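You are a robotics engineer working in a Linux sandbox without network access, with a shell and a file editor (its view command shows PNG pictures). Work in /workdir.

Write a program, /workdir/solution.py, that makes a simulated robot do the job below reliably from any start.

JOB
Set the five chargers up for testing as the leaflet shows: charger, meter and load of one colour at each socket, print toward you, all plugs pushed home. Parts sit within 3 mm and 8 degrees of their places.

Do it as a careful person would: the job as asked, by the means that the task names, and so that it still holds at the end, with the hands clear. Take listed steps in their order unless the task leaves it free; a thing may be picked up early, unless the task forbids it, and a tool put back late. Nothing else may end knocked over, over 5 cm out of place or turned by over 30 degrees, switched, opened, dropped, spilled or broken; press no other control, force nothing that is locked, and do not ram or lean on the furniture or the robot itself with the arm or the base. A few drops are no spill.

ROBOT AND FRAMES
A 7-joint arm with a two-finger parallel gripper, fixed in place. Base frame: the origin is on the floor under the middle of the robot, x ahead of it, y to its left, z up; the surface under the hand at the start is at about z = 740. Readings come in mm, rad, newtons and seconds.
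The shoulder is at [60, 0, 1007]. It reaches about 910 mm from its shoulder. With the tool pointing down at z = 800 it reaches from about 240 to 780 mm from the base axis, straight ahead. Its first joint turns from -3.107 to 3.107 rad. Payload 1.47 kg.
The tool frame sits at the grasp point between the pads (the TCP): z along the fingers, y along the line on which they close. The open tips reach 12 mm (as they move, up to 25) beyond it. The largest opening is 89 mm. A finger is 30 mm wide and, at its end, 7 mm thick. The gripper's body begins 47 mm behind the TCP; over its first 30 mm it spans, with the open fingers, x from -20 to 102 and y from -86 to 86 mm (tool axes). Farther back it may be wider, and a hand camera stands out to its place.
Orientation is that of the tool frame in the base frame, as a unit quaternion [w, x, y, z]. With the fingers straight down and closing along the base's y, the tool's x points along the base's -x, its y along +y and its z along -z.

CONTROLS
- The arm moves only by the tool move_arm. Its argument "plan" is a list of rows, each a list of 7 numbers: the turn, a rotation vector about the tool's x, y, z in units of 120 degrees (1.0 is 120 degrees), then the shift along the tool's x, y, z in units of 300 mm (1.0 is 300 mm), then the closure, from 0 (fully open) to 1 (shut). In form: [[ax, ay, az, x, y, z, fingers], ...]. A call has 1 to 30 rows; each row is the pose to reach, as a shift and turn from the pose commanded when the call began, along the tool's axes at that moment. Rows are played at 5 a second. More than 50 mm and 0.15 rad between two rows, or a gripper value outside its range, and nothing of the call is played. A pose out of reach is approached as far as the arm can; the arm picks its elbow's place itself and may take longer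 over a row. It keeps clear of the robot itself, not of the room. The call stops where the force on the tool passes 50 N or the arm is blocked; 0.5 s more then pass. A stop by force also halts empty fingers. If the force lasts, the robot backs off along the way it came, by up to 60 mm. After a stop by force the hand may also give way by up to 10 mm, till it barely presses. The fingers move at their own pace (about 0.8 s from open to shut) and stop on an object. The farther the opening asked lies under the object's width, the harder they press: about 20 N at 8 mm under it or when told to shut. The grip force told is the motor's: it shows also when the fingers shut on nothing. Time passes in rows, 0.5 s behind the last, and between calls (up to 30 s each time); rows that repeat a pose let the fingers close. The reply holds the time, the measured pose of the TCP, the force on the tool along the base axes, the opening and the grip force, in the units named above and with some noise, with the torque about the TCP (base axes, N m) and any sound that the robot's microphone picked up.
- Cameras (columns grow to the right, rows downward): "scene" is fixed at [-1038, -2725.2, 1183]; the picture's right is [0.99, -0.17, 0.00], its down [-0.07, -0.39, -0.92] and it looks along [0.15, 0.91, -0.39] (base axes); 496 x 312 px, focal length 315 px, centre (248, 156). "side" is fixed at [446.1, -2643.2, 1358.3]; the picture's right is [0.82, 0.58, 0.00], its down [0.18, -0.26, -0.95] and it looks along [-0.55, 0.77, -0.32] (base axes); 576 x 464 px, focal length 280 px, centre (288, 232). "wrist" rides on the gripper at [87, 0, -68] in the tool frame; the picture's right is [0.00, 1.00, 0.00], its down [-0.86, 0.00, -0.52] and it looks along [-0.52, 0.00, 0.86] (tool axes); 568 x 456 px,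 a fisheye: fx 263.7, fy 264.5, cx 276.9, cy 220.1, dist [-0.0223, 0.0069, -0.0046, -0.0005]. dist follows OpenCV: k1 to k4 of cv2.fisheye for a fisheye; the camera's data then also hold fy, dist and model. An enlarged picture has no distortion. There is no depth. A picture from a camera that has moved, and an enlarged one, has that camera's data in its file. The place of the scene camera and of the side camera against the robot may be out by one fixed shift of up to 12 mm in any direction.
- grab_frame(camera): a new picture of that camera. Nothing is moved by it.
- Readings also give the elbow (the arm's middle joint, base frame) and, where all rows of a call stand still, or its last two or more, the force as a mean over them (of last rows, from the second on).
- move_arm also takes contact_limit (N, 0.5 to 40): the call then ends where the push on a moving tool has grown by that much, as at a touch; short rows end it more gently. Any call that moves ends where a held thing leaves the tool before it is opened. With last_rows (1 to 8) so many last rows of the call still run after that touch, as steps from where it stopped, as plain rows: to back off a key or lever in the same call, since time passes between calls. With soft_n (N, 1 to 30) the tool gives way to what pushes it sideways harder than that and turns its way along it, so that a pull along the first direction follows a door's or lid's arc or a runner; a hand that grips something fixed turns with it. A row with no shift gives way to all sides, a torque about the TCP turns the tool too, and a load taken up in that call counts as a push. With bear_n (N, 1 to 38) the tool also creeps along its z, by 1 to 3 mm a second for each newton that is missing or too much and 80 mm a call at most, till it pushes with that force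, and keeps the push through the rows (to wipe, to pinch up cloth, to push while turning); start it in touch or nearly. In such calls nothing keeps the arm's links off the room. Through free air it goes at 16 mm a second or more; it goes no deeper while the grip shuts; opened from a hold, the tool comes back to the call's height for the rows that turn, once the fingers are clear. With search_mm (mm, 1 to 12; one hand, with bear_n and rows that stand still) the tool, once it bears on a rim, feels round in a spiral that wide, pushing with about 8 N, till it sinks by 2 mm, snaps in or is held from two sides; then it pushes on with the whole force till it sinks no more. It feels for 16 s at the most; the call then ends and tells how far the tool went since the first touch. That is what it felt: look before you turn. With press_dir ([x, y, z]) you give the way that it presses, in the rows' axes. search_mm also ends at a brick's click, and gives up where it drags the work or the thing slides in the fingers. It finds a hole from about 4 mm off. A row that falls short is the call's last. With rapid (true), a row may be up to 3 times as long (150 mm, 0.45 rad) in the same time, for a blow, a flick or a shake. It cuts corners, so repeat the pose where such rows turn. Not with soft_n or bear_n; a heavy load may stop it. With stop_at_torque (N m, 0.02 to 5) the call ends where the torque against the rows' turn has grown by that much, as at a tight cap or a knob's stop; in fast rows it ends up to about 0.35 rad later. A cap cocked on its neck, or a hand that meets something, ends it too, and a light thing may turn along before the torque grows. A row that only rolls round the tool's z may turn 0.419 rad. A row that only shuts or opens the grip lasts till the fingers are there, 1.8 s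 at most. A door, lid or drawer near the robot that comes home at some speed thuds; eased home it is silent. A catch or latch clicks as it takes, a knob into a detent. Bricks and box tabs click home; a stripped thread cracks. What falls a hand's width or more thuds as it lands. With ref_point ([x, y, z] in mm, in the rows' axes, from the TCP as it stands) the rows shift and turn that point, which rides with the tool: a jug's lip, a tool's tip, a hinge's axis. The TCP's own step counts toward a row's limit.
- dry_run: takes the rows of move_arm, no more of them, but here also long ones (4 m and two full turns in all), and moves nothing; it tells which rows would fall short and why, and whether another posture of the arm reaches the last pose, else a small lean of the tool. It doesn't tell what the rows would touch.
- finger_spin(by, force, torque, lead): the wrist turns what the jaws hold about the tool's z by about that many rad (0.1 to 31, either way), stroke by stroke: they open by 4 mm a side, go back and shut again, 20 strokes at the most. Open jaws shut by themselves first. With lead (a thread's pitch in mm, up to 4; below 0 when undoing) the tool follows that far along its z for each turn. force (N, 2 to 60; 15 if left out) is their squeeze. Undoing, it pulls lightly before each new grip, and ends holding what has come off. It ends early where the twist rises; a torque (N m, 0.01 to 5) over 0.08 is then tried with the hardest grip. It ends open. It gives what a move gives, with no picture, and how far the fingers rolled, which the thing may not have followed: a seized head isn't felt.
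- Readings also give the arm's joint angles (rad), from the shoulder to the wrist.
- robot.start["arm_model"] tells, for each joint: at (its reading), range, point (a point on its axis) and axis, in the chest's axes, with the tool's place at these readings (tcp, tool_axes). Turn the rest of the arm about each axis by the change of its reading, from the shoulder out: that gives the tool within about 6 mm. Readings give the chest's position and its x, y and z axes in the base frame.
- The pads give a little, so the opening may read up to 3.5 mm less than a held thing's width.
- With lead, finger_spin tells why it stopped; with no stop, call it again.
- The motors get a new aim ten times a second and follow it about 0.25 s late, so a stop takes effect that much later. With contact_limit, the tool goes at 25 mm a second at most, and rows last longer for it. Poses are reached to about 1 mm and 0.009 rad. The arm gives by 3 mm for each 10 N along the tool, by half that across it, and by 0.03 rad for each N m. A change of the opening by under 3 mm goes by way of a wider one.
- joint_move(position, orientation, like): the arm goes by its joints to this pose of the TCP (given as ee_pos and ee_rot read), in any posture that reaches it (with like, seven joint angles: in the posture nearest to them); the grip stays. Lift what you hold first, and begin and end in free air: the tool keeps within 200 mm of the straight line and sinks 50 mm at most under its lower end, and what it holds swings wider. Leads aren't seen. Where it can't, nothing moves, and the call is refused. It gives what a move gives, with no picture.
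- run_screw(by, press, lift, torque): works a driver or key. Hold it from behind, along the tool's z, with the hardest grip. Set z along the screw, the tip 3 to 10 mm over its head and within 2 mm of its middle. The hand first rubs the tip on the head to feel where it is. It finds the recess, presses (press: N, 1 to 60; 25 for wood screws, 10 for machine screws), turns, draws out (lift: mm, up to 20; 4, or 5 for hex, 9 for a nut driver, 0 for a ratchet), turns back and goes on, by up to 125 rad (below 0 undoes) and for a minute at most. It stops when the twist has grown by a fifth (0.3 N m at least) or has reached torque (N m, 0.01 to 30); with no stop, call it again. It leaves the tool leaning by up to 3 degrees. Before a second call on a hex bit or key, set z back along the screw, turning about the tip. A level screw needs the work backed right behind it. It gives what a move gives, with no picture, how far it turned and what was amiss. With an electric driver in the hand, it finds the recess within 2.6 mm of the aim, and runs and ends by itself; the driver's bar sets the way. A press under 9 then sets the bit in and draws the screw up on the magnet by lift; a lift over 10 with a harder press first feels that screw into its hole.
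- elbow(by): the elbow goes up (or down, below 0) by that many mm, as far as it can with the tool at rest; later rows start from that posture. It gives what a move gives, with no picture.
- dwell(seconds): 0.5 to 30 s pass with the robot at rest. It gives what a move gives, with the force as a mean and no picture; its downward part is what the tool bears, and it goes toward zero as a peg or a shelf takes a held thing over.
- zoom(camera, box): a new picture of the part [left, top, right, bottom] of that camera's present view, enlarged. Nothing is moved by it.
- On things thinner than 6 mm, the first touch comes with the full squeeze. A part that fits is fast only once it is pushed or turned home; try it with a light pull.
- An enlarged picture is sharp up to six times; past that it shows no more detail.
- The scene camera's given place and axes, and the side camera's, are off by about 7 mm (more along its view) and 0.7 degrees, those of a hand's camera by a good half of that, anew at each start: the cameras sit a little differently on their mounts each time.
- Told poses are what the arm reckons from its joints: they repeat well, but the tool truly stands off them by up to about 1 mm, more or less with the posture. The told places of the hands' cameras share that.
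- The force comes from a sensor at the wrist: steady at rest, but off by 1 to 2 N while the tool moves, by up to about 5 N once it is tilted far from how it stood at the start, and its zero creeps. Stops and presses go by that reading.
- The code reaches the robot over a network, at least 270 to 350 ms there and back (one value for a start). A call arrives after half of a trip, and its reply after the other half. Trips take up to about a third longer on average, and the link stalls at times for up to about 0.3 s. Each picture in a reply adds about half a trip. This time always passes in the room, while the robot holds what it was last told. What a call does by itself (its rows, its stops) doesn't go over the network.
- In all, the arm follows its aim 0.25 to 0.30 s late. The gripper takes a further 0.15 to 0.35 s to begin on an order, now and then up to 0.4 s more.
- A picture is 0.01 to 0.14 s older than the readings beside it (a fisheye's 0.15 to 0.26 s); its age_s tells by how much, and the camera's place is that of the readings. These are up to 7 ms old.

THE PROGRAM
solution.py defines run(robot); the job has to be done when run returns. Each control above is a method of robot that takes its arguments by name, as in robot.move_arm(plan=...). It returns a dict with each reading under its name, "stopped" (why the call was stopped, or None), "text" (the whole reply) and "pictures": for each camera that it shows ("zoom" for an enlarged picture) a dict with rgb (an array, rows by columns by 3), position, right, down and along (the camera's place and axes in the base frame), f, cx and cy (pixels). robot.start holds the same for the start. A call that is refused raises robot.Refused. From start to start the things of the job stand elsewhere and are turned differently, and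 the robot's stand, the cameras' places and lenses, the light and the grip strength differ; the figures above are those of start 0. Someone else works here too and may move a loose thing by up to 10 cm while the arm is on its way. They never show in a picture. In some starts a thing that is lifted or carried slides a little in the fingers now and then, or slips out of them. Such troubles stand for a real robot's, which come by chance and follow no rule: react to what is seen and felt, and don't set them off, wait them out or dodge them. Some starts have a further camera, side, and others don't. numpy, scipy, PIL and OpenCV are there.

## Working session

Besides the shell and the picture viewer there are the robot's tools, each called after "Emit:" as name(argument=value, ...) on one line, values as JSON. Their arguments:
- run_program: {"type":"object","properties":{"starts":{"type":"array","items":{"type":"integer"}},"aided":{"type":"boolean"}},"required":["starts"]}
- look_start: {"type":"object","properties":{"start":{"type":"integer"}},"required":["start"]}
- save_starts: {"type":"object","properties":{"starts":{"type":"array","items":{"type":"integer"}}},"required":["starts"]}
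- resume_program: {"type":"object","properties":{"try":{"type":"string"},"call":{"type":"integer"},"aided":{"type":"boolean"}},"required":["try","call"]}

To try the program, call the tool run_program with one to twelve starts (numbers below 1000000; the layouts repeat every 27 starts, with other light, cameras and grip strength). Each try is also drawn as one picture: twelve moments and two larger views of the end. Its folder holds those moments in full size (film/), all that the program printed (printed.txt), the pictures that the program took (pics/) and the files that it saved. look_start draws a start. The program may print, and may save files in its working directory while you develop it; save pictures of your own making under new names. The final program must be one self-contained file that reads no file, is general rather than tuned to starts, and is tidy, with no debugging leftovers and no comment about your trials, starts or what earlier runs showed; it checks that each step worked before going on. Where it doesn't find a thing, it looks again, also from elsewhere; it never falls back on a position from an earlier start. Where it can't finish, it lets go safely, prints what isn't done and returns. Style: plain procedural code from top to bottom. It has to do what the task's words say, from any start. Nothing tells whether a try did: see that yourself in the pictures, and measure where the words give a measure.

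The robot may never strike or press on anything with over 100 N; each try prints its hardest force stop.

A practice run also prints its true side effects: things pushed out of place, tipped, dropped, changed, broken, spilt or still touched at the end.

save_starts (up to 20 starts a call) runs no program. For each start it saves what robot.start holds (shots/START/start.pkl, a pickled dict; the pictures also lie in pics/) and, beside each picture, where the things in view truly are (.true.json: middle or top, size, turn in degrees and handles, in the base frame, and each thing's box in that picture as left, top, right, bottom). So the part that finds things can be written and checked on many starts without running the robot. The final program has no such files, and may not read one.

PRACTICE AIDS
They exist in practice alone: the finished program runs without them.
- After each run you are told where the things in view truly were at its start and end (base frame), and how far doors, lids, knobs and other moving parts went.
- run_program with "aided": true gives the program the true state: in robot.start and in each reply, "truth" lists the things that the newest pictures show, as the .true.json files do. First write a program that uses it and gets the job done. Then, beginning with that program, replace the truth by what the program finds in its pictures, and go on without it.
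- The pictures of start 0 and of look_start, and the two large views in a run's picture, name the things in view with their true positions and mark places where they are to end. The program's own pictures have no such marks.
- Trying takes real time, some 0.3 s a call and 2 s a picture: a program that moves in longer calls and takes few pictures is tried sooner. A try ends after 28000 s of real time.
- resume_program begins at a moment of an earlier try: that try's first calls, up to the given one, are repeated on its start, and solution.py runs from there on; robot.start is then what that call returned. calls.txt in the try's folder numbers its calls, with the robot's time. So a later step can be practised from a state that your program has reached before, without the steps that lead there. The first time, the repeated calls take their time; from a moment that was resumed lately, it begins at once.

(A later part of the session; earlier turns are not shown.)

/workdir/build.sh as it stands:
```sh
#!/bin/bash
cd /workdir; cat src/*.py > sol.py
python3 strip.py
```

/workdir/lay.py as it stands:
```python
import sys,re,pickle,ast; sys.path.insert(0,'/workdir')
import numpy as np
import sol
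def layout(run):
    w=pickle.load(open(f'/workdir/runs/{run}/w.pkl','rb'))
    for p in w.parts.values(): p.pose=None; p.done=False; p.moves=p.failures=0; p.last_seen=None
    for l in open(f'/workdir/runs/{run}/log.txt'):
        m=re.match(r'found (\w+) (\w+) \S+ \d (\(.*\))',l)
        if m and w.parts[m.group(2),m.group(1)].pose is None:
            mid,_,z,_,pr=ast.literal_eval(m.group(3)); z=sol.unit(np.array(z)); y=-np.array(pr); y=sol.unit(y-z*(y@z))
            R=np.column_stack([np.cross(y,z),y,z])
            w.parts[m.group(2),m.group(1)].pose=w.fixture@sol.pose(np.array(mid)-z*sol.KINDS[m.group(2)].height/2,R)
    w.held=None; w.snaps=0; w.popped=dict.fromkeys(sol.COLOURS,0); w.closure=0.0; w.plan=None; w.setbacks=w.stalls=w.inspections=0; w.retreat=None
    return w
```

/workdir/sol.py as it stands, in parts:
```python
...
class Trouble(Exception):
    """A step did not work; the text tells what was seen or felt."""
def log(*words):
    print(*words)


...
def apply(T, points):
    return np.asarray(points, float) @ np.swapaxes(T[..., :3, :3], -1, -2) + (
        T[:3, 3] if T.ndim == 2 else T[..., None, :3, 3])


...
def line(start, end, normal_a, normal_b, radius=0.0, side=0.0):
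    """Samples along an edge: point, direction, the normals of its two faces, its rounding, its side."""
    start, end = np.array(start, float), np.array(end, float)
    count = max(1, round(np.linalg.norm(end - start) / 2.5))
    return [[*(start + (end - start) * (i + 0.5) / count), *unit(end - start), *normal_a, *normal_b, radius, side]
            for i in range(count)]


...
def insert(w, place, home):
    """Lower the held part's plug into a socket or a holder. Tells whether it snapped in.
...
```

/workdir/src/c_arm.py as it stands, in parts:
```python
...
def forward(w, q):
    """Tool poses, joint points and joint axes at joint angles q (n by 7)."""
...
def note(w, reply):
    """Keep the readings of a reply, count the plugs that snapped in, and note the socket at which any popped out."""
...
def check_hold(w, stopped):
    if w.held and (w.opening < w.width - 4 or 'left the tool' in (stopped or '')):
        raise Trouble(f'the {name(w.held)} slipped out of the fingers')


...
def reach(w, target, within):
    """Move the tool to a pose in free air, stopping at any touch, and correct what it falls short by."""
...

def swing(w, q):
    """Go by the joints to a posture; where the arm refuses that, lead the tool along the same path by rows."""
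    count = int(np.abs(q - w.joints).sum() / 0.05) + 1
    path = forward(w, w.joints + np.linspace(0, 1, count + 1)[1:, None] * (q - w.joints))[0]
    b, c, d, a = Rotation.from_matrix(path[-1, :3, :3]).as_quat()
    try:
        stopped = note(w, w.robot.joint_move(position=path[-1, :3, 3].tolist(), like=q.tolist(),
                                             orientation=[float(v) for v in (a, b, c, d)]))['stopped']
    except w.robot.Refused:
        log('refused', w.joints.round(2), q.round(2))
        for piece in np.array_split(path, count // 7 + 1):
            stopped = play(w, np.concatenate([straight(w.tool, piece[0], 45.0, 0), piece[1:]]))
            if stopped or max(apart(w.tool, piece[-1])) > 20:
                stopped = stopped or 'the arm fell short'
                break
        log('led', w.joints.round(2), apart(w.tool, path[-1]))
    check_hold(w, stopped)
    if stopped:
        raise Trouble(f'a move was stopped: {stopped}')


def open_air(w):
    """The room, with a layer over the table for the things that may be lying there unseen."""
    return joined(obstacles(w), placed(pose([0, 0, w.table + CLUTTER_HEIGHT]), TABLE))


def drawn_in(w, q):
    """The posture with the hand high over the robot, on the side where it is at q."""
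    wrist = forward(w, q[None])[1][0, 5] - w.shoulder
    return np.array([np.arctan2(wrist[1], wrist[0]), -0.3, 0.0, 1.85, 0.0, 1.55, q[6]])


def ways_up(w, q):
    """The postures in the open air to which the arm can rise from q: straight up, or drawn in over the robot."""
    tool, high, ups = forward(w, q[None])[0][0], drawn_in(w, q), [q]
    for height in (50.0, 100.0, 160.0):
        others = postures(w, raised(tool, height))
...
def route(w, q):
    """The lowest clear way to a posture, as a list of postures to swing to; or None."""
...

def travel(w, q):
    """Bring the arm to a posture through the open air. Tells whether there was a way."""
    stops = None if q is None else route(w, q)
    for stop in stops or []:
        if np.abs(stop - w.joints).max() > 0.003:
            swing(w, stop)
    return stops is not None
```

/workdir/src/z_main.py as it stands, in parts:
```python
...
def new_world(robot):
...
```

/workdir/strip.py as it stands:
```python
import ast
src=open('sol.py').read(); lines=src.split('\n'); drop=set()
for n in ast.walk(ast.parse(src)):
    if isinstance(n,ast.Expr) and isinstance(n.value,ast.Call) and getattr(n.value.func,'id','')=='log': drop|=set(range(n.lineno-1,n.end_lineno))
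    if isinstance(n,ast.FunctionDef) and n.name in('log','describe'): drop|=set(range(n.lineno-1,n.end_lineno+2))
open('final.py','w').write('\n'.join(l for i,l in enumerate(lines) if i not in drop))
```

```bash
cd /workdir && grep -c "TRUE.*strip" runs/*/trace.txt | grep -v ":0"; f=$(grep -l "TRUE black test strip (402" runs/*/trace.txt); echo $f; grep -B14 -A22 -m1 "TRUE black test strip (402" $f | grep -v "zoom\|dwell" | cut -c1-210
```

```text
runs/016_start12/trace.txt:4
runs/016_start21/trace.txt:2
runs/016_start6/trace.txt:24
runs/018_start21/trace.txt:3
runs/022_start21/trace.txt:2
runs/029_start19/trace.txt:1
runs/029_start2/trace.txt:2
runs/029_start20/trace.txt:1
runs/029_start7/trace.txt:3
runs/016_start6/trace.txt runs/029_start19/trace.txt runs/029_start2/trace.txt
runs/016_start6/trace.txt-#   second look 0.91 104 0.4 0.7 ink 1.0
runs/016_start6/trace.txt-253 461.3 move_arm {'rows': 3, 'to': [0.7, 0.5, 14.9, 0.44]} [245.2, 599.3, 822.3] [-0.062, -0.645, 0.76, -0.054]  [0.7, 0.5, -0.1] 50.0  
runs/016_start6/trace.txt-254 464.4 move_arm {'contact_limit': 5.0, 'rows': 5, 'to': [-0.2, -0.4, 44.9, 0.44]} [245.2, 592.5, 778.1] [-0.062, -0.644, 0.761, -0.054]  [1.0, 0.0, 0.1] 50.0  
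runs/016_start6/trace.txt-255 466.4 move_arm {'rows': 4, 'to': [0.0, 0.0, 0.0, 1.0]} [245.2, 592.6, 778.3] [-0.062, -0.644, 0.761, -0.054]  [0.9, 0.2, -0.1] 35.9  
runs/016_start6/trace.txt-#   gripped 35.9 27 [ 0.9  0.2 -0.1]
runs/016_start6/trace.txt-256 468.7 move_arm {'contact_limit': 12.0, 'rows': 4, 'to': [4.1, -0.1, -24.7, 1.0]} [244.8, 593.0, 802.9] [-0.062, -0.644, 0.761, -0.054]  [0.9, 0.4, -0.2] 35.9  
runs/016_start6/trace.txt-      TRUE red wall charger (246.0, 598.0, 760.0, 171.0, 90) -> (246.0, 598.0, 785.0, 171.0, 90)
runs/016_start6/trace.txt-257 470.5 move_arm {'rows': 5, 'to': [5.7, -0.1, -34.5, 1.0]} [245.1, 592.6, 837.9] [-0.063, -0.644, 0.76, -0.056]  [0.3, 0.1, -0.5] 35.9  
runs/016_start6/trace.txt-      TRUE red wall charger (246.0, 598.0, 785.0, 171.0, 90) -> (246.0, 598.0, 819.0, 171.0, 90)
runs/016_start6/trace.txt-258 472.4 joint_move {'like': [1.54, 0.7, -0.5, 1.49, 0.31, 1.13, 2.16]} [296.4, 551.8, 840.7] [0.042, 0.833, -0.551, 0.019] [1.522, 0.686, -0.464, 1.497, 0.295, 1.121, 2.164] [-4.4, 6
runs/016_start6/trace.txt-      TRUE white wall charger (311.0, 542.0, 804.0, -45.0, 0) -> (336.0, 526.0, 805.0, -46.0, 6)
runs/016_start6/trace.txt-      TRUE red wall charger (246.0, 598.0, 819.0, 171.0, 90) -> (293.0, 558.0, 823.0, -157.0, 95)
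runs/016_start6/trace.txt:      TRUE black test strip (402.0, 451.0, 769.0, -45.0, 0) -> (424.0, 436.0, 769.0, -46.0, 0)
runs/016_start6/trace.txt-259 474.1 joint_move {'like': [1.43, 0.52, -0.4, 1.77, 0.2, 0.92, 1.52]} [319.5, 508.1, 840.7] [0.009, 0.963, -0.268, 0.009] [1.426, 0.511, -0.372, 1.761, 0.197, 0.922, 1.518] [-9.2, 9
runs/016_start6/trace.txt-      TRUE white wall charger (336.0, 526.0, 805.0, -46.0, 6) -> (366.0, 503.0, 805.0, -46.0, 7)
runs/016_start6/trace.txt-      TRUE red wall charger (293.0, 558.0, 823.0, -157.0, 95) -> (312.0, 512.0, 823.0, -121.0, 98)
runs/016_start6/trace.txt-      TRUE yellow wall charger (71.0, 630.0, 760.0, -150.0, 90) -> (72.0, 630.0, 760.0, -150.0, 90)
runs/016_start6/trace.txt-      TRUE black test strip (424.0, 436.0, 769.0, -46.0, 0) -> (453.0, 412.0, 769.0, -46.0, 0)
runs/016_start6/trace.txt-260 475.9 joint_move {'like': [1.32, 0.34, -0.3, 2.04, 0.09, 0.71, 0.89]} [334.5, 454.3, 836.6] [-0.019, 0.998, 0.044, 0.035] [1.318, 0.339, -0.291, 2.042, 0.087, 0.709, 0.892] [0.6, 0
runs/016_start6/trace.txt-      TRUE white wall charger (366.0, 503.0, 805.0, -46.0, 7) -> (374.0, 498.0, 806.0, -47.0, 6)
runs/016_start6/trace.txt-      TRUE red wall charger (312.0, 512.0, 823.0, -121.0, 98) -> (327.0, 454.0, 819.0, -85.0, 95)
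runs/016_start6/trace.txt-      TRUE yellow test load (566.0, 260.0, 772.0, -124.0, 0) -> (586.0, 238.0, 755.0, -138.0, 91)
runs/016_start6/trace.txt-      TRUE black test strip (453.0, 412.0, 769.0, -46.0, 0) -> (460.0, 406.0, 769.0, -47.0, 0)
runs/016_start6/trace.txt-261 477.7 joint_move {'like': [1.22, 0.16, -0.2, 2.31, -0.02, 0.5, 0.25]} [320.9, 412.3, 838.0] [-0.033, 0.92, 0.383, 0.08] [1.22, 0.161, -0.202, 2.314, -0.019, 0.503, 0.25] [1.0, 0.4,
runs/016_start6/trace.txt-      TRUE red wall charger (327.0, 454.0, 819.0, -85.0, 95) -> (317.0, 408.0, 819.0, -45.0, 89)
runs/016_start6/trace.txt-262 479.3 move_arm {'rows': 4, 'to': [-3.2, -0.2, 22.1, 1.0]} [321.1, 413.1, 816.3] [-0.033, 0.92, 0.382, 0.08]  [1.0, 0.2, -0.5] 35.9  
runs/016_start6/trace.txt-      TRUE red wall charger (317.0, 408.0, 819.0, -45.0, 89) -> (317.0, 408.0, 798.0, -45.0, 89)
runs/016_start6/trace.txt-#   in hand 0.97 [ 0.17  0.73 -0.3 ] [ 0.1 -0.   0. ] ink 1.0
runs/016_start6/trace.txt-265 482.3 move_arm {'rows': 5, 'to': [-5.5, 0.2, 32.7, 1.0]} [321.3, 413.5, 783.4] [-0.033, 0.92, 0.382, 0.08]  [1.0, 0.2, -0.6] 35.9  
runs/016_start6/trace.txt-      TRUE red wall charger (317.0, 408.0, 798.0, -45.0, 89) -> (317.0, 409.0, 765.0, -45.0, 89)
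runs/016_start6/trace.txt-266 484.2 move_arm {'contact_limit': 3.0, 'rows': 6, 'to': [-1.0, -0.0, 5.9, 1.0]} [321.7, 413.8, 778.7] [-0.033, 0.92, 0.382, 0.08]  [1.2, 0.4, -0.2] 35.9 stopped in row 5: the force 
runs/016_start6/trace.txt-      TRUE red wall charger (317.0, 409.0, 765.0, -45.0, 89) -> (318.0, 409.0, 760.0, -45.0, 89)
runs/016_start6/trace.txt-267 486.2 move_arm {'rows': 4, 'to': [0.0, 0.0, 0.0, 0.44]} [321.7, 413.8, 778.7] [-0.033, 0.92, 0.382, 0.08]  [1.2, 0.5, -0.5] 50.0  
runs/016_start6/trace.txt-268 488.2 move_arm {'rows': 6, 'to': [0.0, 0.0, -60.0, 0.44]} [314.1, 406.5, 837.6] [-0.033, 0.92, 0.382, 0.08]  [0.9, 0.3, -0.6] 50.0  
--
runs/029_start19/trace.txt-298 529.6 move_arm {'rows': 4, 'to': [0.0, 0.0, 0.0, 0.44]} [354.8, 424.1, 827.0] [0.001, 0.924, 0.383, -0.003]  [-0.7, 0.2, -0.7] 50.1  
runs/029_start19/trace.txt-299 533.2 move_arm {'contact_limit': 5.0, 'rows': 6, 'to': [0.0, 0.0, -60.0, 0.44]} [354.3, 423.9, 887.1] [0.001, 0.924, 0.383, -0.003]  [-0.5, -0.4, -1.0] 50.1  
runs/029_start19/trace.txt-300 535.8 move_arm {'rows': 4, 'to': [0.0, 0.0, 0.0, 1.0]} [354.3, 423.9, 887.0] [0.001, 0.924, 0.383, -0.003]  [-0.4, -0.2, -0.9] 0.0  
runs/029_start19/trace.txt-301 537.1 joint_move {'like': [1.0, 0.19, -0.04, 1.9, 0.01, 1.06, 0.17]} [355.3, 422.8, 936.6] [0.001, 0.924, 0.383, -0.003] [0.969, 0.183, -0.009, 1.904, 0.002, 1.059, 0.175] [-0.4, 
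runs/029_start19/trace.txt-302 538.3 joint_move {'like': [0.99, 0.2, -0.03, 1.92, 0.01, 1.01, 0.17]} [356.1, 425.9, 920.9] [0.0, 0.924, 0.383, 0.0] [0.969, 0.204, -0.007, 1.925, 0.002, 1.012, 0.176] [-0.5, 0.0,
runs/029_start19/trace.txt-303 541.2 move_arm {'contact_limit': 5.0, 'rows': 5, 'to': [7.3, -0.9, 39.4, 1.0]} [360.8, 431.2, 881.3] [0.0, 0.924, 0.383, 0.0]  [-0.9, 0.2, -0.2] 0.0  
runs/029_start19/trace.txt-304 546.2 move_arm {'contact_limit': 4.0, 'rows': 30, 'to': [-9.5, 1.2, 27.1, 1.0]} [358.0, 427.0, 865.8] [0.0, 0.924, 0.383, 0.0]  [-0.7, -0.1, -0.1] 0.0 stopped in row 21: the force
runs/029_start19/trace.txt-#   pressed 4.0 0 [1.7 1.4 5. ] [-0.7 -0.1 -0.1]
runs/029_start19/trace.txt-305 548.8 move_arm {'bear_n': 17.8, 'soft_n': 2.9219544457292885, 'rows': 9, 'to': [0.0, 0.0, 0.0, 1.0]} [357.7, 427.7, 861.9] [0.003, 0.924, 0.382, 0.001]  [-1.2, -1.2, 13.3] 0.0  
runs/029_start19/trace.txt-      TRUE blue wall charger (356.0, 426.0, 809.0, -45.0, 1) -> (356.0, 426.0, 805.0, -45.0, 1)
runs/029_start19/trace.txt-      TRUE red wall charger (401.0, 381.0, 804.0, -45.0, 0) -> (402.0, 381.0, 803.0, -45.0, 0)
runs/029_start19/trace.txt-#   pressed 18.0 0 [1.5 2.  1.1] [-1.2 -1.2 13.3]
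runs/029_start19/trace.txt-306 551.5 move_arm {'bear_n': 26.8, 'soft_n': 2.9219544457292885, 'rows': 9, 'to': [0.0, 0.0, 0.0, 1.0]} [357.9, 427.2, 860.2] [0.002, 0.924, 0.383, 0.003]  [-1.6, -2.3, 27.5] 0.0  he
runs/029_start19/trace.txt-      TRUE blue wall charger (356.0, 426.0, 805.0, -45.0, 1) -> (356.0, 426.0, 803.0, -45.0, 0)
runs/029_start19/trace.txt:      TRUE black test strip (402.0, 380.0, 769.0, -45.0, 0) -> (402.0, 381.0, 769.0, -45.0, 0)
runs/029_start19/trace.txt-#   pressed 27.0 1 [ 1.8  1.6 -0.6] [-1.6 -2.3 27.5]
runs/029_start19/trace.txt-307 554.1 move_arm {'bear_n': 1.3, 'soft_n': 2.9219544457292885, 'rows': 9, 'to': [0.0, 0.0, 0.0, 1.0]} [355.2, 424.0, 860.5] [0.006, 0.924, 0.382, -0.003]  [0.5, 1.3, 1.9] 0.0  
runs/029_start19/trace.txt-      TRUE red wall charger (402.0, 381.0, 803.0, -45.0, 0) -> (402.0, 381.0, 804.0, -45.0, 0)
runs/029_start19/trace.txt-308 557.8 move_arm {'contact_limit': 5.0, 'rows': 6, 'to': [-0.6, 0.5, -60.0, 1.0]} [354.4, 423.1, 919.5] [0.007, 0.924, 0.383, -0.006]  [-0.5, -0.2, -0.9] 0.0  
runs/029_start19/trace.txt-      TRUE blue wall charger (356.0, 426.0, 803.0, -45.0, 0) -> (356.0, 426.0, 804.0, -45.0, 0)
runs/029_start19/trace.txt-# 558 yellow charger -> goal cost 3.0 36.0 50.0 [60, 30]
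runs/029_start19/trace.txt-309 561.9 move_arm {'rows': 4, 'to': [0.0, 0.0, 0.0, 0.44]} [354.4, 423.1, 919.3] [0.007, 0.924, 0.383, -0.006]  [-0.2, 0.0, -0.7] 50.4  
runs/029_start19/trace.txt-310 563.3 joint_move {'like': [1.04, 0.16, -0.08, 1.83, 0.01, 1.16, 0.17]} [354.0, 422.8, 968.9] [0.007, 0.924, 0.383, -0.006] [0.946, 0.164, 0.021, 1.833, -0.01, 1.162, 0.187] [-0.9,
runs/029_start19/trace.txt-311 567.7 joint_move {'like': [-0.44, 0.6, 1.89, 2.62, 2.96, 0.19, 2.63]} [26.9, 429.3, 906.2] [-0.412, 0.49, 0.712, 0.287] [-0.429, 0.613, 1.873, 2.623, 2.991, 0.192, 2.58] [-0.9, -0
runs/029_start19/trace.txt-312 569.4 joint_move {'like': [0.06, 0.54, 1.3, 2.67, 2.76, 0.53, 2.71]} [27.1, 429.4, 806.1] [-0.414, 0.49, 0.711, 0.288] [0.045, 0.581, 1.297, 2.665, 2.768, 0.52, 2.66] [-1.3, 0.2, 
runs/029_start19/trace.txt-#   second look 0.96 122 0.5 0.2 ink 1.0
runs/029_start19/trace.txt-316 573.6 move_arm {'contact_limit': 5.0, 'rows': 4, 'to': [0.0, -0.4, 15.2, 0.44]} [22.3, 441.5, 798.6] [-0.415, 0.49, 0.712, 0.282]  [-0.7, 0.4, -0.8] 50.4  
runs/029_start19/trace.txt-317 576.7 move_arm {'contact_limit': 5.0, 'rows': 6, 'to': [0.5, 0.2, 45.1, 0.44]} [7.7, 478.6, 776.7] [-0.414, 0.491, 0.71, 0.288]  [-0.9, -0.2, -1.2] 50.4  
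runs/029_start19/trace.txt-318 579.0 move_arm {'rows': 4, 'to': [0.0, 0.0, 0.0, 1.0]} [7.7, 478.5, 776.7] [-0.414, 0.491, 0.71, 0.288]  [-0.8, -0.1, -0.8] 36.0  
runs/029_start19/trace.txt-#   gripped 36.0 26 [-0.8 -0.1 -0.8]
runs/029_start19/trace.txt-319 581.2 move_arm {'contact_limit': 12.0, 'rows': 4, 'to': [21.8, 0.1, -12.3, 1.0]} [7.6, 478.7, 801.2] [-0.414, 0.491, 0.71, 0.288]  [-0.8, 0.2, -1.1] 36.0  
runs/029_start19/trace.txt-      TRUE yellow wall charger (-6.0, 515.0, 760.0, -159.0, 90) -> (-6.0, 515.0, 784.0, -159.0, 90)
runs/029_start19/trace.txt-320 583.0 move_arm {'rows': 5, 'to': [30.5, 0.1, -17.2, 1.0]} [8.0, 479.0, 836.6] [-0.413, 0.491, 0.711, 0.287]  [-0.8, 0.4, -1.2] 36.0  
runs/029_start19/trace.txt-      TRUE yellow wall charger (-6.0, 515.0, 784.0, -159.0, 90) -> (-5.0, 515.0, 820.0, -159.0, 90)
runs/029_start19/trace.txt-321 584.7 joint_move {'like': [-0.03, 0.51, 1.57, 2.49, 2.97, 0.28, 2.67]} [8.7, 479.3, 886.2] [-0.413, 0.491, 0.711, 0.287] [-0.031, 0.494, 1.574, 2.485, 2.948, 0.286, 2.709] [-0.7, 
--
runs/029_start2/trace.txt-#   in hand 0.92 [-0.38  0.79  0.61] [ 0.8 -0.  -0. ]
runs/029_start2/trace.txt-448 944.6 move_arm {'contact_limit': 5.0, 'rows': 3, 'to': [-12.8, -0.6, 7.6, 1.0]} [297.2, 457.1, 853.1] [-0.192, 0.803, 0.33, 0.457]  [0.3, -0.8, -0.9] 35.9  
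runs/029_start2/trace.txt-      TRUE white wall charger (312.0, 471.0, 841.0, -45.0, 0) -> (312.0, 472.0, 826.0, -45.0, 0)
runs/029_start2/trace.txt-449 946.0 move_arm {'contact_limit': 5.0, 'rows': 3, 'to': [-0.6, 0.3, -0.4, 1.0]} [297.1, 455.8, 853.1] [-0.189, 0.802, 0.333, 0.458]  [0.3, -0.9, -0.9] 35.9  
runs/029_start2/trace.txt-      TRUE white wall charger (312.0, 472.0, 826.0, -45.0, 0) -> (312.0, 470.0, 826.0, -45.0, 0)
runs/029_start2/trace.txt-450 947.5 move_arm {'contact_limit': 5.0, 'rows': 3, 'to': [-0.1, -0.5, 0.5, 1.0]} [296.5, 456.3, 852.0] [-0.187, 0.804, 0.33, 0.459]  [0.2, -0.8, -1.0] 35.9  
runs/029_start2/trace.txt-      TRUE white wall charger (312.0, 470.0, 826.0, -45.0, 0) -> (311.0, 471.0, 825.0, -46.0, 0)
runs/029_start2/trace.txt-      TRUE yellow wall charger (493.0, 289.0, 804.0, -45.0, 1) -> (493.0, 290.0, 804.0, -45.0, 1)
runs/029_start2/trace.txt-451 949.7 move_arm {'contact_limit': 7.0, 'rows': 9, 'to': [-14.8, -0.0, 8.8, 1.0]} [296.5, 456.9, 840.1] [-0.188, 0.804, 0.331, 0.458]  [1.7, 1.0, -5.0] 35.9 stopped in row 7: the for
runs/029_start2/trace.txt-      TRUE white wall charger (311.0, 471.0, 825.0, -46.0, 0) -> (311.0, 471.0, 813.0, -45.0, 0)
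runs/029_start2/trace.txt-#   lowered [-0.6 -0.1  9.3] [ 1.7  1.  -5. ] True idle [ 0.2 -0.8 -1. ]
runs/029_start2/trace.txt-452 952.4 move_arm {'bear_n': 11.0, 'soft_n': 2.824621125123532, 'rows': 9, 'to': [0.0, 0.0, 0.0, 1.0]} [295.8, 456.4, 835.5] [-0.192, 0.798, 0.329, 0.467]  [-1.8, -3.5, 10.1] 35.9  
runs/029_start2/trace.txt-      TRUE white wall charger (311.0, 471.0, 813.0, -45.0, 0) -> (311.0, 471.0, 809.0, -45.0, 1)
runs/029_start2/trace.txt:      TRUE black test strip (402.0, 380.0, 769.0, -45.0, 0) -> (402.0, 381.0, 769.0, -45.0, 0)
runs/029_start2/trace.txt-#   pushed 0 [-0.7 -0.   5.2] 1.2
runs/029_start2/trace.txt-453 955.0 move_arm {'bear_n': 1.0, 'soft_n': 2.824621125123532, 'rows': 9, 'to': [0.0, 0.0, 0.0, 1.0]} [295.9, 456.3, 835.5] [-0.193, 0.799, 0.329, 0.465]  [1.4, 2.7, 0.2] 35.9  
runs/029_start2/trace.txt-      TRUE black test strip (402.0, 381.0, 769.0, -45.0, 0) -> (402.0, 380.0, 769.0, -45.0, 0)
runs/029_start2/trace.txt-#   in hand 0.93 [-0.39 -0.02  0.44] [-0.1 -0.  -0. ]
runs/029_start2/trace.txt-456 958.5 move_arm {'rows': 4, 'to': [0.0, 0.0, 0.0, 0.44]} [295.5, 453.5, 832.6] [-0.189, 0.803, 0.329, 0.46]  [0.3, -0.8, -0.5] 50.3  
runs/029_start2/trace.txt-      TRUE yellow wall charger (493.0, 290.0, 804.0, -45.0, 1) -> (493.0, 289.0, 804.0, -45.0, 1)
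runs/029_start2/trace.txt-457 962.1 move_arm {'contact_limit': 5.0, 'rows': 6, 'to': [0.0, 0.0, -60.0, 0.44]} [258.2, 417.2, 863.2] [-0.189, 0.802, 0.329, 0.46]  [0.2, -0.8, -0.7] 50.3  
runs/029_start2/trace.txt-458 964.5 move_arm {'rows': 4, 'to': [0.0, 0.0, 0.0, 1.0]} [258.3, 417.2, 863.2] [-0.189, 0.803, 0.329, 0.46]  [0.2, -0.8, -0.7] 0.0  
runs/029_start2/trace.txt-459 968.3 joint_move {'like': [1.01, 0.21, 0.07, 1.77, -0.02, 1.16, 1.09]} [311.5, 470.7, 970.8] [0.0, 1.0, -0.002, -0.002] [0.967, 0.213, 0.122, 1.766, -0.024, 1.166, 1.101] [0.0, -0.
runs/029_start2/trace.txt-460 969.5 joint_move {'like': [1.03, 0.25, 0.06, 1.86, -0.02, 1.03, 1.09]} [311.7, 470.7, 920.3] [0.001, 1.0, -0.002, -0.002] [0.963, 0.258, 0.126, 1.855, -0.033, 1.033, 1.107] [0.2, -
runs/029_start2/trace.txt-461 972.4 move_arm {'contact_limit': 5.0, 'rows': 5, 'to': [3.2, -6.6, 38.7, 1.0]} [314.2, 476.6, 881.8] [0.0, 1.0, -0.002, 0.003]  [0.0, -0.4, 0.0] 0.0  
runs/029_start2/trace.txt-462 977.3 move_arm {'contact_limit': 4.0, 'rows': 30, 'to': [-4.1, 8.0, 27.5, 1.0]} [311.9, 472.5, 866.2] [-0.003, 1.0, -0.002, 0.0]  [0.1, -0.7, 0.5] 0.0 stopped in row 20: the force 
runs/029_start2/trace.txt-#   pressed 4.0 0 [0.6 2.  5.3] [ 0.1 -0.7  0.5]
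runs/029_start2/trace.txt-463 980.0 move_arm {'bear_n': 18.0, 'soft_n': 2.4, 'rows': 9, 'to': [0.0, 0.0, 0.0, 1.0]} [312.5, 475.1, 861.2] [-0.006, 1.0, -0.002, -0.002]  [-1.3, -2.8, 16.2] 0.0  heard: snap
runs/029_start2/trace.txt-      TRUE white wall charger (311.0, 471.0, 809.0, -45.0, 1) -> (311.0, 472.0, 804.0, -45.0, 3)
runs/029_start2/trace.txt-      TRUE yellow wall charger (493.0, 289.0, 804.0, -45.0, 1) -> (493.0, 290.0, 804.0, -45.0, 1)
runs/029_start2/trace.txt-#   pressed 18.0 1 [1.1 4.7 0.3] [-1.3 -2.8 16.2]
runs/029_start2/trace.txt-464 982.6 move_arm {'bear_n': 1.5, 'soft_n': 2.4, 'rows': 9, 'to': [0.0, 0.0, 0.0, 1.0]} [311.5, 471.7, 861.3] [0.001, 1.0, -0.001, -0.005]  [0.1, -0.5, 0.7] 0.0  
runs/029_start2/trace.txt-      TRUE white wall charger (311.0, 472.0, 804.0, -45.0, 3) -> (311.0, 471.0, 804.0, -45.0, 0)
runs/029_start2/trace.txt-465 986.3 move_arm {'contact_limit': 5.0, 'rows': 7, 'to': [-0.6, 0.1, -60.0, 1.0]} [311.5, 471.6, 920.4] [0.001, 1.0, -0.001, -0.005]  [0.0, -0.4, 0.0] 0.0  
runs/029_start2/trace.txt-# 986 red charger -> flat cost 4.0 46.0 60.0 [1, 0]
```

```bash
cd /workdir && python3 - <<'E'
import glob,re,numpy as np
for f in sorted(glob.glob('runs/*/trace.txt')):
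    held=None; last=''
    for l in open(f):
        m=re.match(r'# \d+ (\w+) (\w+) ->',l)
        if m: held=m.groups()
        if 'TRUE' in l:
            n,a,b=re.match(r'\s*TRUE (.*?) (\(.*\)) -> (\(.*\))',l).groups(); a,b=eval(a),eval(b)
            d=np.linalg.norm(np.subtract(a[:3],b[:3]))
            if d>12 and not (held and held[0] in n and held[1] in n) and '016_start6' not in f: print(f[5:-10],held,last[:40].strip(),'|',n,a,b,round(d))
        elif l[0].isdigit(): last=l
E
```

```text
015_start0 None 10 17.0 move_arm {'rows': 4, 'to': [0.0, | yellow usb meter (353.0, -65.0, 782.0, -90.0, 0) (353.0, -65.0, 812.0, -90.0, 0) 30
015_start0 None 11 18.6 move_arm {'rows': 4, 'to': [0.0, | yellow usb meter (353.0, -65.0, 812.0, -90.0, 0) (353.0, -65.0, 843.0, -90.0, 0) 31
016_start12 ('blue', 'load') 707 1378.9 joint_move {'like': [-0.56, 0 | green usb meter (505.0, -180.0, 856.0, -90.0, 0) (505.0, -166.0, 859.0, -91.0, 20) 14
016_start12 ('blue', 'load') 708 1380.3 joint_move {'like': [-0.39, - | green usb meter (505.0, -166.0, 859.0, -91.0, 20) (503.0, -152.0, 849.0, -86.0, 89) 17
016_start12 ('blue', 'load') 712 None zoom {'camera': 'wrist', 'box': | red usb meter (505.0, -116.0, 856.0, -90.0, 1) (505.0, -103.0, 859.0, -90.0, 46) 13
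016_start12 ('blue', 'load') 712 None zoom {'camera': 'wrist', 'box': | red test load (505.0, -116.0, 900.0, -90.0, 0) (505.0, -72.0, 889.0, -91.0, 46) 45
016_start12 ('blue', 'load') 716 1391.8 move_arm {'rows': 3, 'to': [- | blue usb meter (505.0, -41.0, 858.0, -90.0, 17) (504.0, -28.0, 859.0, -90.0, 44) 13
016_start12 ('blue', 'load') 716 1391.8 move_arm {'rows': 3, 'to': [- | red usb meter (506.0, -105.0, 858.0, -89.0, 51) (511.0, -139.0, 861.0, 87.0, 100) 34
016_start12 ('blue', 'load') 716 1391.8 move_arm {'rows': 3, 'to': [- | green usb meter (503.0, -161.0, 849.0, 89.0, 92) (504.0, -197.0, 851.0, 90.0, 94) 36
016_start12 ('blue', 'load') 716 1391.8 move_arm {'rows': 3, 'to': [- | red test load (507.0, -70.0, 886.0, -90.0, 51) (505.0, -96.0, 853.0, 90.0, 100) 42
016_start12 ('blue', 'load') 742 None grab_frame {'camera': 'wrist'} | green test load (505.0, -180.0, 900.0, -90.0, 0) (676.0, -81.0, 747.0, -33.0, 91) 250
016_start12 ('blue', 'meter') 840 1594.7 move_arm {'bear_n': 10.0, 'se | red usb meter (511.0, -140.0, 862.0, 87.0, 100) (512.0, -145.0, 850.0, -84.0, 84) 13
016_start12 ('blue', 'load') 1068 1982.3 joint_move {'like': [-1.02, | yellow usb meter (504.0, -245.0, 858.0, -90.0, 1) (571.0, -213.0, 786.0, 120.0, 66) 103
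016_start12 ('blue', 'load') 1068 1982.3 joint_move {'like': [-1.02, | yellow test load (504.0, -245.0, 902.0, -90.0, 1) (611.0, -219.0, 804.0, 120.0, 66) 147
016_start12 ('blue', 'load') 1069 1984.0 move_arm {'rows': 4, 'to': [ | yellow usb meter (571.0, -213.0, 786.0, 120.0, 66) (594.0, -189.0, 757.0, 91.0, 99) 44
016_start12 ('blue', 'load') 1069 1984.0 move_arm {'rows': 4, 'to': [ | yellow test load (611.0, -219.0, 804.0, 120.0, 66) (638.0, -188.0, 750.0, 91.0, 99) 68
016_start12 ('blue', 'load') 1106 2040.6 joint_move {'like': [-0.29, | blue usb meter (502.0, -52.0, 857.0, -89.0, 5) (498.0, -63.0, 860.0, -88.0, 23) 12
016_start12 ('blue', 'load') 1201 2216.8 joint_move {'like': [-0.25, | blue usb meter (499.0, -64.0, 861.0, -89.0, 22) (470.0, -66.0, 801.0, -96.0, 135) 67
016_start12 ('blue', 'load') 1889 3266.9 joint_move {'like': [1.15, 0 | white usb meter (504.0, 12.0, 857.0, -88.0, 0) (527.0, 13.0, 855.0, -90.0, 48) 23
016_start12 ('blue', 'load') 1889 3266.9 joint_move {'like': [1.15, 0 | white test load (504.0, 12.0, 902.0, -88.0, 0) (562.0, 13.0, 884.0, -90.0, 53) 61
016_start12 ('blue', 'load') 1890 3268.6 joint_move {'like': [0.66, 0 | white usb meter (527.0, 13.0, 855.0, -90.0, 48) (583.0, 11.0, 765.0, -89.0, 109) 106
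016_start12 ('blue', 'load') 1890 3268.6 joint_move {'like': [0.66, 0 | white test load (562.0, 13.0, 884.0, -90.0, 53) (611.0, 15.0, 755.0, -82.0, 99) 138
016_start12 ('blue', 'load') 2763 4605.7 joint_move {'like': [-0.52, | green usb meter (500.0, -201.0, 848.0, -90.0, 68) (400.0, -206.0, 755.0, -92.0, 90) 137
016_start21 None 126 202.9 joint_move {'like': [0.35, 0.1 | blue usb meter (483.0, 228.0, 782.0, -45.0, 0) (469.0, 245.0, 784.0, -47.0, 53) 22
016_start21 ('yellow', 'charger') 763 1347.1 joint_move {'like': [1.75, 0. | green usb meter (351.0, 371.0, 783.0, -46.0, 15) (353.0, 407.0, 760.0, 148.0, 100) 43
019_start21 None 13 25.1 move_arm {'contact_limit': 12.0, | white wall charger (341.0, 603.0, 782.0, -45.0, 0) (341.0, 603.0, 804.0, -45.0, 1) 22
019_start21 None 15 27.3 move_arm {'rows': 5, 'to': [-0.3 | white wall charger (341.0, 603.0, 804.0, -45.0, 1) (341.0, 604.0, 840.0, -45.0, 1) 36
019_start21 None 17 29.2 joint_move {'like': [1.1, 0.77, | white wall charger (341.0, 604.0, 839.0, -45.0, 1) (341.0, 605.0, 890.0, -45.0, 1) 51
019_start21 None 18 30.7 joint_move {'like': [0.86, 0.56, | white wall charger (341.0, 605.0, 890.0, -45.0, 1) (453.0, 470.0, 861.0, -45.0, 0) 178
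019_start21 None 19 32.9 move_arm {'contact_limit': 5.0, | white wall charger (453.0, 470.0, 861.0, -45.0, 0) (452.0, 471.0, 838.0, -45.0, 0) 23
019_start21 None 22 35.7 move_arm {'contact_limit': 5.0, | white wall charger (452.0, 470.0, 837.0, -45.0, 0) (453.0, 470.0, 823.0, -45.0, 0) 14
019_start21 None 62 93.2 move_arm {'contact_limit': 12.0, | white usb meter (391.0, 321.0, 782.0, -44.0, 0) (391.0, 321.0, 807.0, -44.0, 0) 25
019_start21 None 64 95.5 move_arm {'rows': 5, 'to': [-0.1 | white usb meter (391.0, 321.0, 807.0, -44.0, 0) (391.0, 321.0, 842.0, -44.0, 0) 35
019_start21 None 66 97.5 joint_move {'like': [1.21, 0.05, | white usb meter (391.0, 321.0, 842.0, -44.0, 0) (390.0, 322.0, 893.0, -44.0, 0) 51
019_start21 None 67 99.3 joint_move {'like': [0.86, 0.52, | white usb meter (390.0, 322.0, 893.0, -44.0, 0) (453.0, 471.0, 916.0, -45.0, 0) 163
019_start21 None 68 101.8 move_arm {'contact_limit': 5.0, | white usb meter (453.0, 471.0, 916.0, -45.0, 0) (453.0, 470.0, 884.0, -45.0, 0) 32
019_start21 None 71 104.7 move_arm {'contact_limit': 5.0, | white usb meter (453.0, 470.0, 884.0, -45.0, 0) (453.0, 471.0, 869.0, -45.0, 1) 15
019_start21 None 101 148.9 move_arm {'contact_limit': 12. | white test load (540.0, 96.0, 772.0, 93.0, 0) (539.0, 95.0, 797.0, 93.0, 0) 25
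019_start21 None 103 151.2 move_arm {'rows': 5, 'to': [-0 | white test load (539.0, 95.0, 797.0, 93.0, 0) (540.0, 96.0, 832.0, 93.0, 0) 35
019_start21 None 105 152.9 joint_move {'like': [-0.93, 0. | white test load (540.0, 96.0, 832.0, 93.0, 0) (540.0, 96.0, 882.0, 93.0, 0) 50
019_start21 None 106 157.1 joint_move {'like': [0.85, 0.5 | white test load (540.0, 96.0, 882.0, 93.0, 0) (453.0, 471.0, 959.0, -45.0, 1) 393
019_start21 None 107 159.6 move_arm {'contact_limit': 5.0 | white test load (453.0, 471.0, 959.0, -45.0, 1) (453.0, 470.0, 927.0, -45.0, 1) 32
019_start21 None 110 162.4 move_arm {'contact_limit': 5.0 | white test load (453.0, 470.0, 928.0, -45.0, 1) (452.0, 471.0, 913.0, -45.0, 0) 15
019_start21 None 126 183.2 move_arm {'contact_limit': 4.0 | white usb meter (453.0, 470.0, 857.0, -45.0, 0) (453.0, 470.0, 871.0, -45.0, 0) 14
019_start21 None 126 183.2 move_arm {'contact_limit': 4.0 | white test load (453.0, 470.0, 902.0, -45.0, 0) (453.0, 470.0, 915.0, -45.0, 0) 13
019_start21 None 128 185.8 move_arm {'rows': 4, 'to': [0. | white usb meter (453.0, 470.0, 871.0, -45.0, 0) (453.0, 471.0, 857.0, -45.0, 0) 14
019_start21 None 128 185.8 move_arm {'rows': 4, 'to': [0. | white test load (453.0, 470.0, 915.0, -45.0, 0) (453.0, 471.0, 902.0, -45.0, 0) 13
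```

```bash
cd /workdir && cp -r src src_032 && python3 - <<'E'
import re
p='src/c_arm.py'; s=open(p).read()
a=s.index('def swing(w, q):'); b=s.index('def open_air(w):')
s=s[:a]+'''def swing(w, q):
    """Go by the joints to a posture. Tells whether the arm took that order."""
    tool = forward(w, q[None])[0][0]
    b, c, d, a = map(float, Rotation.from_matrix(tool[:3, :3]).as_quat())
    try:
        reply = w.robot.joint_move(position=tool[:3, 3].tolist(), orientation=[a, b, c, d], like=q.tolist())
    except w.robot.Refused:
        log('refused', w.joints.round(2), q.round(2))
        return False
    check_hold(w, note(w, reply)['stopped'])
    if reply['stopped']:
        raise Trouble(f"a move was stopped: {reply['stopped']}")
    return True


def keep_to(w, stops):
    """Swing from posture to posture. Tells whether the arm stayed on that way to its end.

    A swing that the arm refuses is made in short pieces, and a refused piece along a straight line.
    """
    while stops:
        stop = stops.pop(0)
        change = np.abs(stop - w.joints).max()
        if change > 0.003 and not swing(w, stop):
            if change > 0.55:
                stops[:0] = np.linspace(w.joints, stop, int(change / 0.45) + 2)[1:]
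                continue
            reach(w, forward(w, stop[None])[0][0], 5.0)
            log('led', w.joints.round(2))
        if stops and np.abs(stop - w.joints).max() > 0.3:
            log('strayed', w.joints.round(2), stop.round(2))
            return False
    return True


'''+s[b:]
a=s.index('def travel(w, q):')
s=s[:a]+'''def travel(w, q):
    """Bring the arm to a posture through the open air, planning anew where it strays. Tells whether it got there."""
    for _ in range(5):
        stops = None if q is None else route(w, q)
        if stops is None or keep_to(w, stops):
            return stops is not None
    return False
'''
open(p,'w').write(s)
E
./build.sh; cat > solution.py <<'E'
import sys; sys.path.insert(0,'/workdir')
import numpy as np,re,pickle,dev,sol
from lay import layout
def green(robot):
    def show(tag,r):
        out={}
        for cam in ('scene','wrist'):
            for t in robot.grab_frame(camera=cam).get('truth') or []:
                if any(k in t['name'] for k in ('green wall','white wall')): out[t['name'][:9]]=(t['centre'],t.get('yaw'),t.get('tilt'))
        print(tag,r['ee_pos'],r['force'],re.findall('heard.*',r['text']),out)
    show('start',robot.start)
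    row=[0,0,0,0,0,0,1.0]
    show('press',robot.move_arm(plan=[row]*9,bear_n=17.2,soft_n=2.6,press_dir=[0,0,1]))
    show('ease',robot.move_arm(plan=[row]*9,bear_n=1,soft_n=2.6,press_dir=[0,0,1]))
    show('up',robot.move_arm(plan=[[0,0,0,0,0,-.05*k,1.] for k in (1,2,3,4,4,4)],contact_limit=5.))
    for i in range(3): show('wait',robot.dwell(seconds=20))
def swings(robot):
    w=sol.new_world(robot)
    for run in ('031_start90','032_start121','029_start24'):
        old=layout(run)
        if np.abs(np.array(robot.start['ee_pos'])-[float(v) for v in re.search(r'ee_pos.*?\[(.*?)\]',"ee_pos [0,0,0]").group(1).split(',')]).max()<0: continue
        tr={t['name']:t for t in robot.start['truth']}
        board=[t for n,t in tr.items() if 'strip' in n or 'test board' in n][0]
        if min(np.linalg.norm(np.array(board['centre'][:2])-sol.apply(old.fixture,[x,0,0])[:2]) for x in (0,-55))<6: break
    print(run)
    w.fixture,w.table,w.parts,w.leaflet,w.sockets=old.fixture,old.table,old.parts,old.leaflet,old.sockets
    for l in open(f'/workdir/runs/{run}/log.txt'):
        if l.startswith('refused'):
            a,b=[np.array([float(x) for x in s.split()]) for s in re.findall(r'\[([^\]]*)\]',l)]
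            try:
                print('--- to start',sol.travel(w,a),np.abs(w.joints-a).max().round(2))
                t=w.reply['t']; print('    to end',sol.travel(w,b),np.abs(w.joints-b).max().round(2),round(w.reply['t']-t))
            except sol.Trouble as e: print('trouble',e)
def run(robot):
    (green if robot.start['t']>100 else swings)(robot)
E
```

```text
(no output)
```

Emit:
run_program(starts=[90,121,24], aided=true)

```text
start 90: the program ran to its end; ended at 76 s after 25 calls; force stops 0; side effects: none; picture: runs/036_start90/film.png
truly, at the start (base frame, mm): white wall charger middle [555.0, 119.0, 760.0], turned -170.0 degrees; blue wall charger middle [500.0, 262.0, 760.0], turned -90.0 degrees; red wall charger middle [384.0, 60.0, 760.0], turned 39.0 degrees; green wall charger middle [287.0, 111.0, 760.0], turned 69.0 degrees; yellow wall charger middle [330.0, 203.0, 760.0], turned 98.0 degrees; white usb meter middle [353.0, -50.0, 782.0], turned -90.0 degrees; blue usb meter middle [353.0, -180.0, 782.0], turned -90.0 degrees; red usb meter middle [353.0, -245.0, 782.0], turned -90.0 degrees; green usb meter middle [353.0, 15.0, 782.0], turned -90.0 degrees; yellow usb meter middle [353.0, -115.0, 782.0], turned -90.0 degrees; white test load middle [334.0, -291.0, 755.0], turned 10.0 degrees; blue test load middle [382.0, -522.0, 764.0], turned -115.0 degrees; red test load middle [487.0, -440.0, 772.0], turned -127.0 degrees; green test load middle [463.0, -546.0, 764.0], turned -155.0 degrees; yellow test load middle [466.0, -346.0, 772.0], turned -98.0 degrees; grey test board middle [448.0, -115.0, 754.0], turned -90.0 degrees
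truly, at the end (base frame, mm): white wall charger middle [555.0, 119.0, 760.0], turned -170.0 degrees; blue wall charger middle [500.0, 262.0, 760.0], turned -90.0 degrees; red wall charger middle [384.0, 60.0, 760.0], turned 39.0 degrees; yellow wall charger middle [330.0, 203.0, 760.0], turned 98.0 degrees; white usb meter middle [353.0, -50.0, 782.0], turned -90.0 degrees; blue usb meter middle [353.0, -180.0, 782.0], turned -90.0 degrees; red usb meter middle [353.0, -245.0, 782.0], turned -90.0 degrees; green usb meter middle [353.0, 15.0, 782.0], turned -90.0 degrees; yellow usb meter middle [353.0, -115.0, 782.0], turned -90.0 degrees; red test load middle [487.0, -440.0, 772.0], turned -127.0 degrees; yellow test load middle [466.0, -346.0, 772.0], turned -98.0 degrees; black test strip middle [503.0, -115.0, 769.0], turned -90.0 degrees; grey test board middle [448.0, -115.0, 754.0], turned -90.0 degrees; charger test leaflet middle [771.0, -17.0, 873.0], turned -88.0 degrees
031_start90
--- to start True 0.02
    to end True 0.09 4
--- to start True 0.01
    to end True 0.03 4
--- to start True 0.05
    to end True 0.02 6
--- to start True 0.03
    to end True 0.01 4
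--- to start True 0.1
    to end True 0.07 4
--- to start True 0.02
    to end True 0.06 3
--- to start True 0.04
    to end True 0.01 3
--- to start True 0.12
    to end True 0.02 2
--- to start True 0.01
    to end True 0.02 7

start 121: the program ran to its end; ended at 74 s after 21 calls; force stops 0; side effects: none; picture: runs/036_start121/film.png
truly, at the start (base frame, mm): white wall charger middle [454.0, 296.0, 760.0], turned -118.0 degrees; blue wall charger middle [438.0, 350.0, 782.0], turned -90.0 degrees; red wall charger middle [412.0, 140.0, 760.0], turned -5.0 degrees; green wall charger middle [278.0, 160.0, 758.0], turned 124.0 degrees; yellow wall charger middle [307.0, 367.0, 760.0], turned 170.0 degrees; white usb meter middle [353.0, 50.0, 782.0], turned -90.0 degrees; blue usb meter middle [353.0, -80.0, 782.0], turned -90.0 degrees; red usb meter middle [353.0, -145.0, 782.0], turned -90.0 degrees; green usb meter middle [353.0, 115.0, 782.0], turned -90.0 degrees; yellow usb meter middle [353.0, -15.0, 782.0], turned -90.0 degrees; white test load middle [325.0, -266.0, 772.0], turned -96.0 degrees; blue test load middle [264.0, -322.0, 764.0], turned 105.0 degrees; red test load middle [456.0, -296.0, 772.0], turned 82.0 degrees; green test load middle [374.0, -474.0, 764.0], turned 141.0 degrees; yellow test load middle [438.0, -250.0, 776.0], turned -90.0 degrees; grey test board middle [448.0, -15.0, 754.0], turned -90.0 degrees
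truly, at the end (base frame, mm): red wall charger middle [412.0, 140.0, 760.0], turned -5.0 degrees; red test load middle [456.0, -296.0, 772.0], turned 82.0 degrees; yellow test load middle [438.0, -250.0, 776.0], turned -90.0 degrees; black test strip middle [503.0, -15.0, 769.0], turned -90.0 degrees; grey test board middle [448.0, -15.0, 754.0], turned -90.0 degrees; charger test leaflet middle [752.0, 85.0, 873.0], turned -89.0 degrees
032_start121
--- to start True 0.24
    to end True 0.28 3
--- to start True 0.03
    to end True 0.01 3
--- to start True 0.02
    to end True 0.01 3
--- to start True 0.05
    to end True 0.0 6
--- to start True 0.01
    to end True 0.11 3
--- to start True 0.01
    to end True 0.01 6
--- to start True 0.01
    to end True 0.03 6

start 24: the program ran to its end; ended at 58 s after 15 calls; force stops 0; side effects: none; picture: runs/036_start24/film.png
truly, at the start (base frame, mm): white wall charger middle [326.0, 713.0, 760.0], turned 144.0 degrees; blue wall charger middle [198.0, 701.0, 756.0], turned 26.0 degrees; red wall charger middle [233.0, 554.0, 760.0], turned 97.0 degrees; green wall charger middle [148.0, 477.0, 762.0], turned -93.0 degrees; white usb meter middle [356.0, 356.0, 782.0], turned -45.0 degrees; blue usb meter middle [448.0, 264.0, 782.0], turned -45.0 degrees; red usb meter middle [494.0, 218.0, 782.0], turned -45.0 degrees; green usb meter middle [310.0, 402.0, 782.0], turned -45.0 degrees; yellow usb meter middle [402.0, 310.0, 782.0], turned -45.0 degrees; white test load middle [502.0, 132.0, 755.0], turned 144.0 degrees; blue test load middle [626.0, 8.0, 772.0], turned 178.0 degrees; red test load middle [709.0, 261.0, 772.0], turned -23.0 degrees; green test load middle [754.0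, 140.0, 772.0], turned -98.0 degrees; yellow test load middle [592.0, 230.0, 772.0], turned -85.0 degrees; black test strip middle [508.0, 416.0, 769.0], turned -45.0 degrees; grey test board middle [469.0, 377.0, 754.0], turned -45.0 degrees
truly, at the end (base frame, mm): white wall charger middle [326.0, 713.0, 760.0], turned 144.0 degrees; blue wall charger middle [198.0, 701.0, 756.0], turned 26.0 degrees; red test load middle [709.0, 261.0, 772.0], turned -23.0 degrees; black test strip middle [508.0, 416.0, 769.0], turned -45.0 degrees; grey test board middle [469.0, 377.0, 754.0], turned -45.0 degrees; charger test leaflet middle [759.0, 521.0, 873.0], turned -49.0 degrees
029_start24
--- to start True 0.06
    to end True 0.11 5
--- to start True 0.04
    to end True 0.08 7
--- to start True 0.04
    to end True 0.01 8
--- to start True 0.03
    to end True 0.05 5
--- to start True 0.01
    to end True 0.02 4
```

Emit:
resume_program(try="032_start121", call=492, aided=true)

```text
start 121: the program ran to its end; ended at 1097 s after 20 calls; force stops 0; side effects: none; picture: runs/037_start121/film.png
truly, at the start (base frame, mm): white wall charger middle [454.0, 296.0, 760.0], turned -118.0 degrees; blue wall charger middle [438.0, 350.0, 782.0], turned -90.0 degrees; red wall charger middle [412.0, 140.0, 760.0], turned -5.0 degrees; green wall charger middle [278.0, 160.0, 758.0], turned 124.0 degrees; yellow wall charger middle [307.0, 367.0, 760.0], turned 170.0 degrees; white usb meter middle [353.0, 50.0, 782.0], turned -90.0 degrees; blue usb meter middle [353.0, -80.0, 782.0], turned -90.0 degrees; red usb meter middle [353.0, -145.0, 782.0], turned -90.0 degrees; green usb meter middle [353.0, 115.0, 782.0], turned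 -90.0 degrees; yellow usb meter middle [353.0, -15.0, 782.0], turned -90.0 degrees; white test load middle [325.0, -266.0, 772.0], turned -96.0 degrees; blue test load middle [264.0, -322.0, 764.0], turned 105.0 degrees; red test load middle [456.0, -296.0, 772.0], turned 82.0 degrees; green test load middle [374.0, -474.0, 764.0], turned 141.0 degrees; yellow test load middle [438.0, -250.0, 776.0], turned -90.0 degrees; grey test board middle [448.0, -15.0, 754.0], turned -90.0 degrees
truly, at the end (base frame, mm): white wall charger middle [503.0, 113.0, 804.0], turned -90.0 degrees; blue wall charger middle [503.0, 49.0, 804.0], turned -90.0 degrees; red wall charger middle [503.0, -15.0, 804.0], turned -90.0 degrees; green wall charger middle [503.0, -79.0, 805.0], turned -90.0 degrees; yellow wall charger middle [307.0, 367.0, 760.0], turned 170.0 degrees; white usb meter middle [353.0, 50.0, 782.0], turned -90.0 degrees; red usb meter middle [353.0, -145.0, 782.0], turned -90.0 degrees; green usb meter middle [353.0, 115.0, 782.0], turned -90.0 degrees; yellow usb meter middle [353.0, -15.0, 782.0], turned -90.0 degrees; white test load middle [325.0, -266.0, 772.0], turned -96.0 degrees; blue test load middle [264.0, -322.0, 764.0], turned 105.0 degrees; red test load middle [456.0, -296.0, 772.0], turned 82.0 degrees; green test load middle [374.0, -474.0, 764.0], turned 141.0 degrees; yellow test load middle [438.0, -250.0, 776.0], turned -90.0 degrees; black test strip middle [503.0, -15.0, 769.0], turned -90.0 degrees; grey test board middle [448.0, -15.0, 754.0], turned -90.0 degrees
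start [503.8, -79.5, 865.3] [-1.3, -0.3, -0.4] [] {'white wal': ([503.0, 113.0, 804.0], -90.0, 0), 'green wal': ([503.0, -79.0, 809.0], -90.0, 0)}
press [504.6, -79.9, 863.3] [-2.5, 0.7, 13.4] [] {'white wal': ([503.0, 113.0, 804.0], -90.0, 0), 'green wal': ([503.0, -79.0, 805.0], -90.0, 0)}
ease [502.0, -79.5, 861.8] [0.1, 0.4, 1.7] [] {'white wal': ([503.0, 113.0, 804.0], -90.0, 0), 'green wal': ([503.0, -79.0, 805.0], -90.0, 0)}
up [501.1, -79.9, 920.7] [-0.5, 0.2, -0.6] [] {'white wal': ([503.0, 113.0, 804.0], -90.0, 0), 'green wal': ([503.0, -79.0, 805.0], -90.0, 0)}
wait [501.1, -79.9, 920.5] [-0.5, -0.1, -0.9] [] {'white wal': ([503.0, 113.0, 804.0], -90.0, 0), 'green wal': ([503.0, -79.0, 805.0], -90.0, 0)}
wait [501.1, -79.9, 920.5] [-0.8, 0.1, -0.8] [] {'white wal': ([503.0, 113.0, 804.0], -90.0, 0), 'green wal': ([503.0, -79.0, 805.0], -90.0, 0)}
wait [501.1, -80.0, 920.5] [-0.5, -0.1, -0.8] [] {'white wal': ([503.0, 113.0, 804.0], -90.0, 0), 'green wal': ([503.0, -79.0, 805.0], -90.0, 0)}
```

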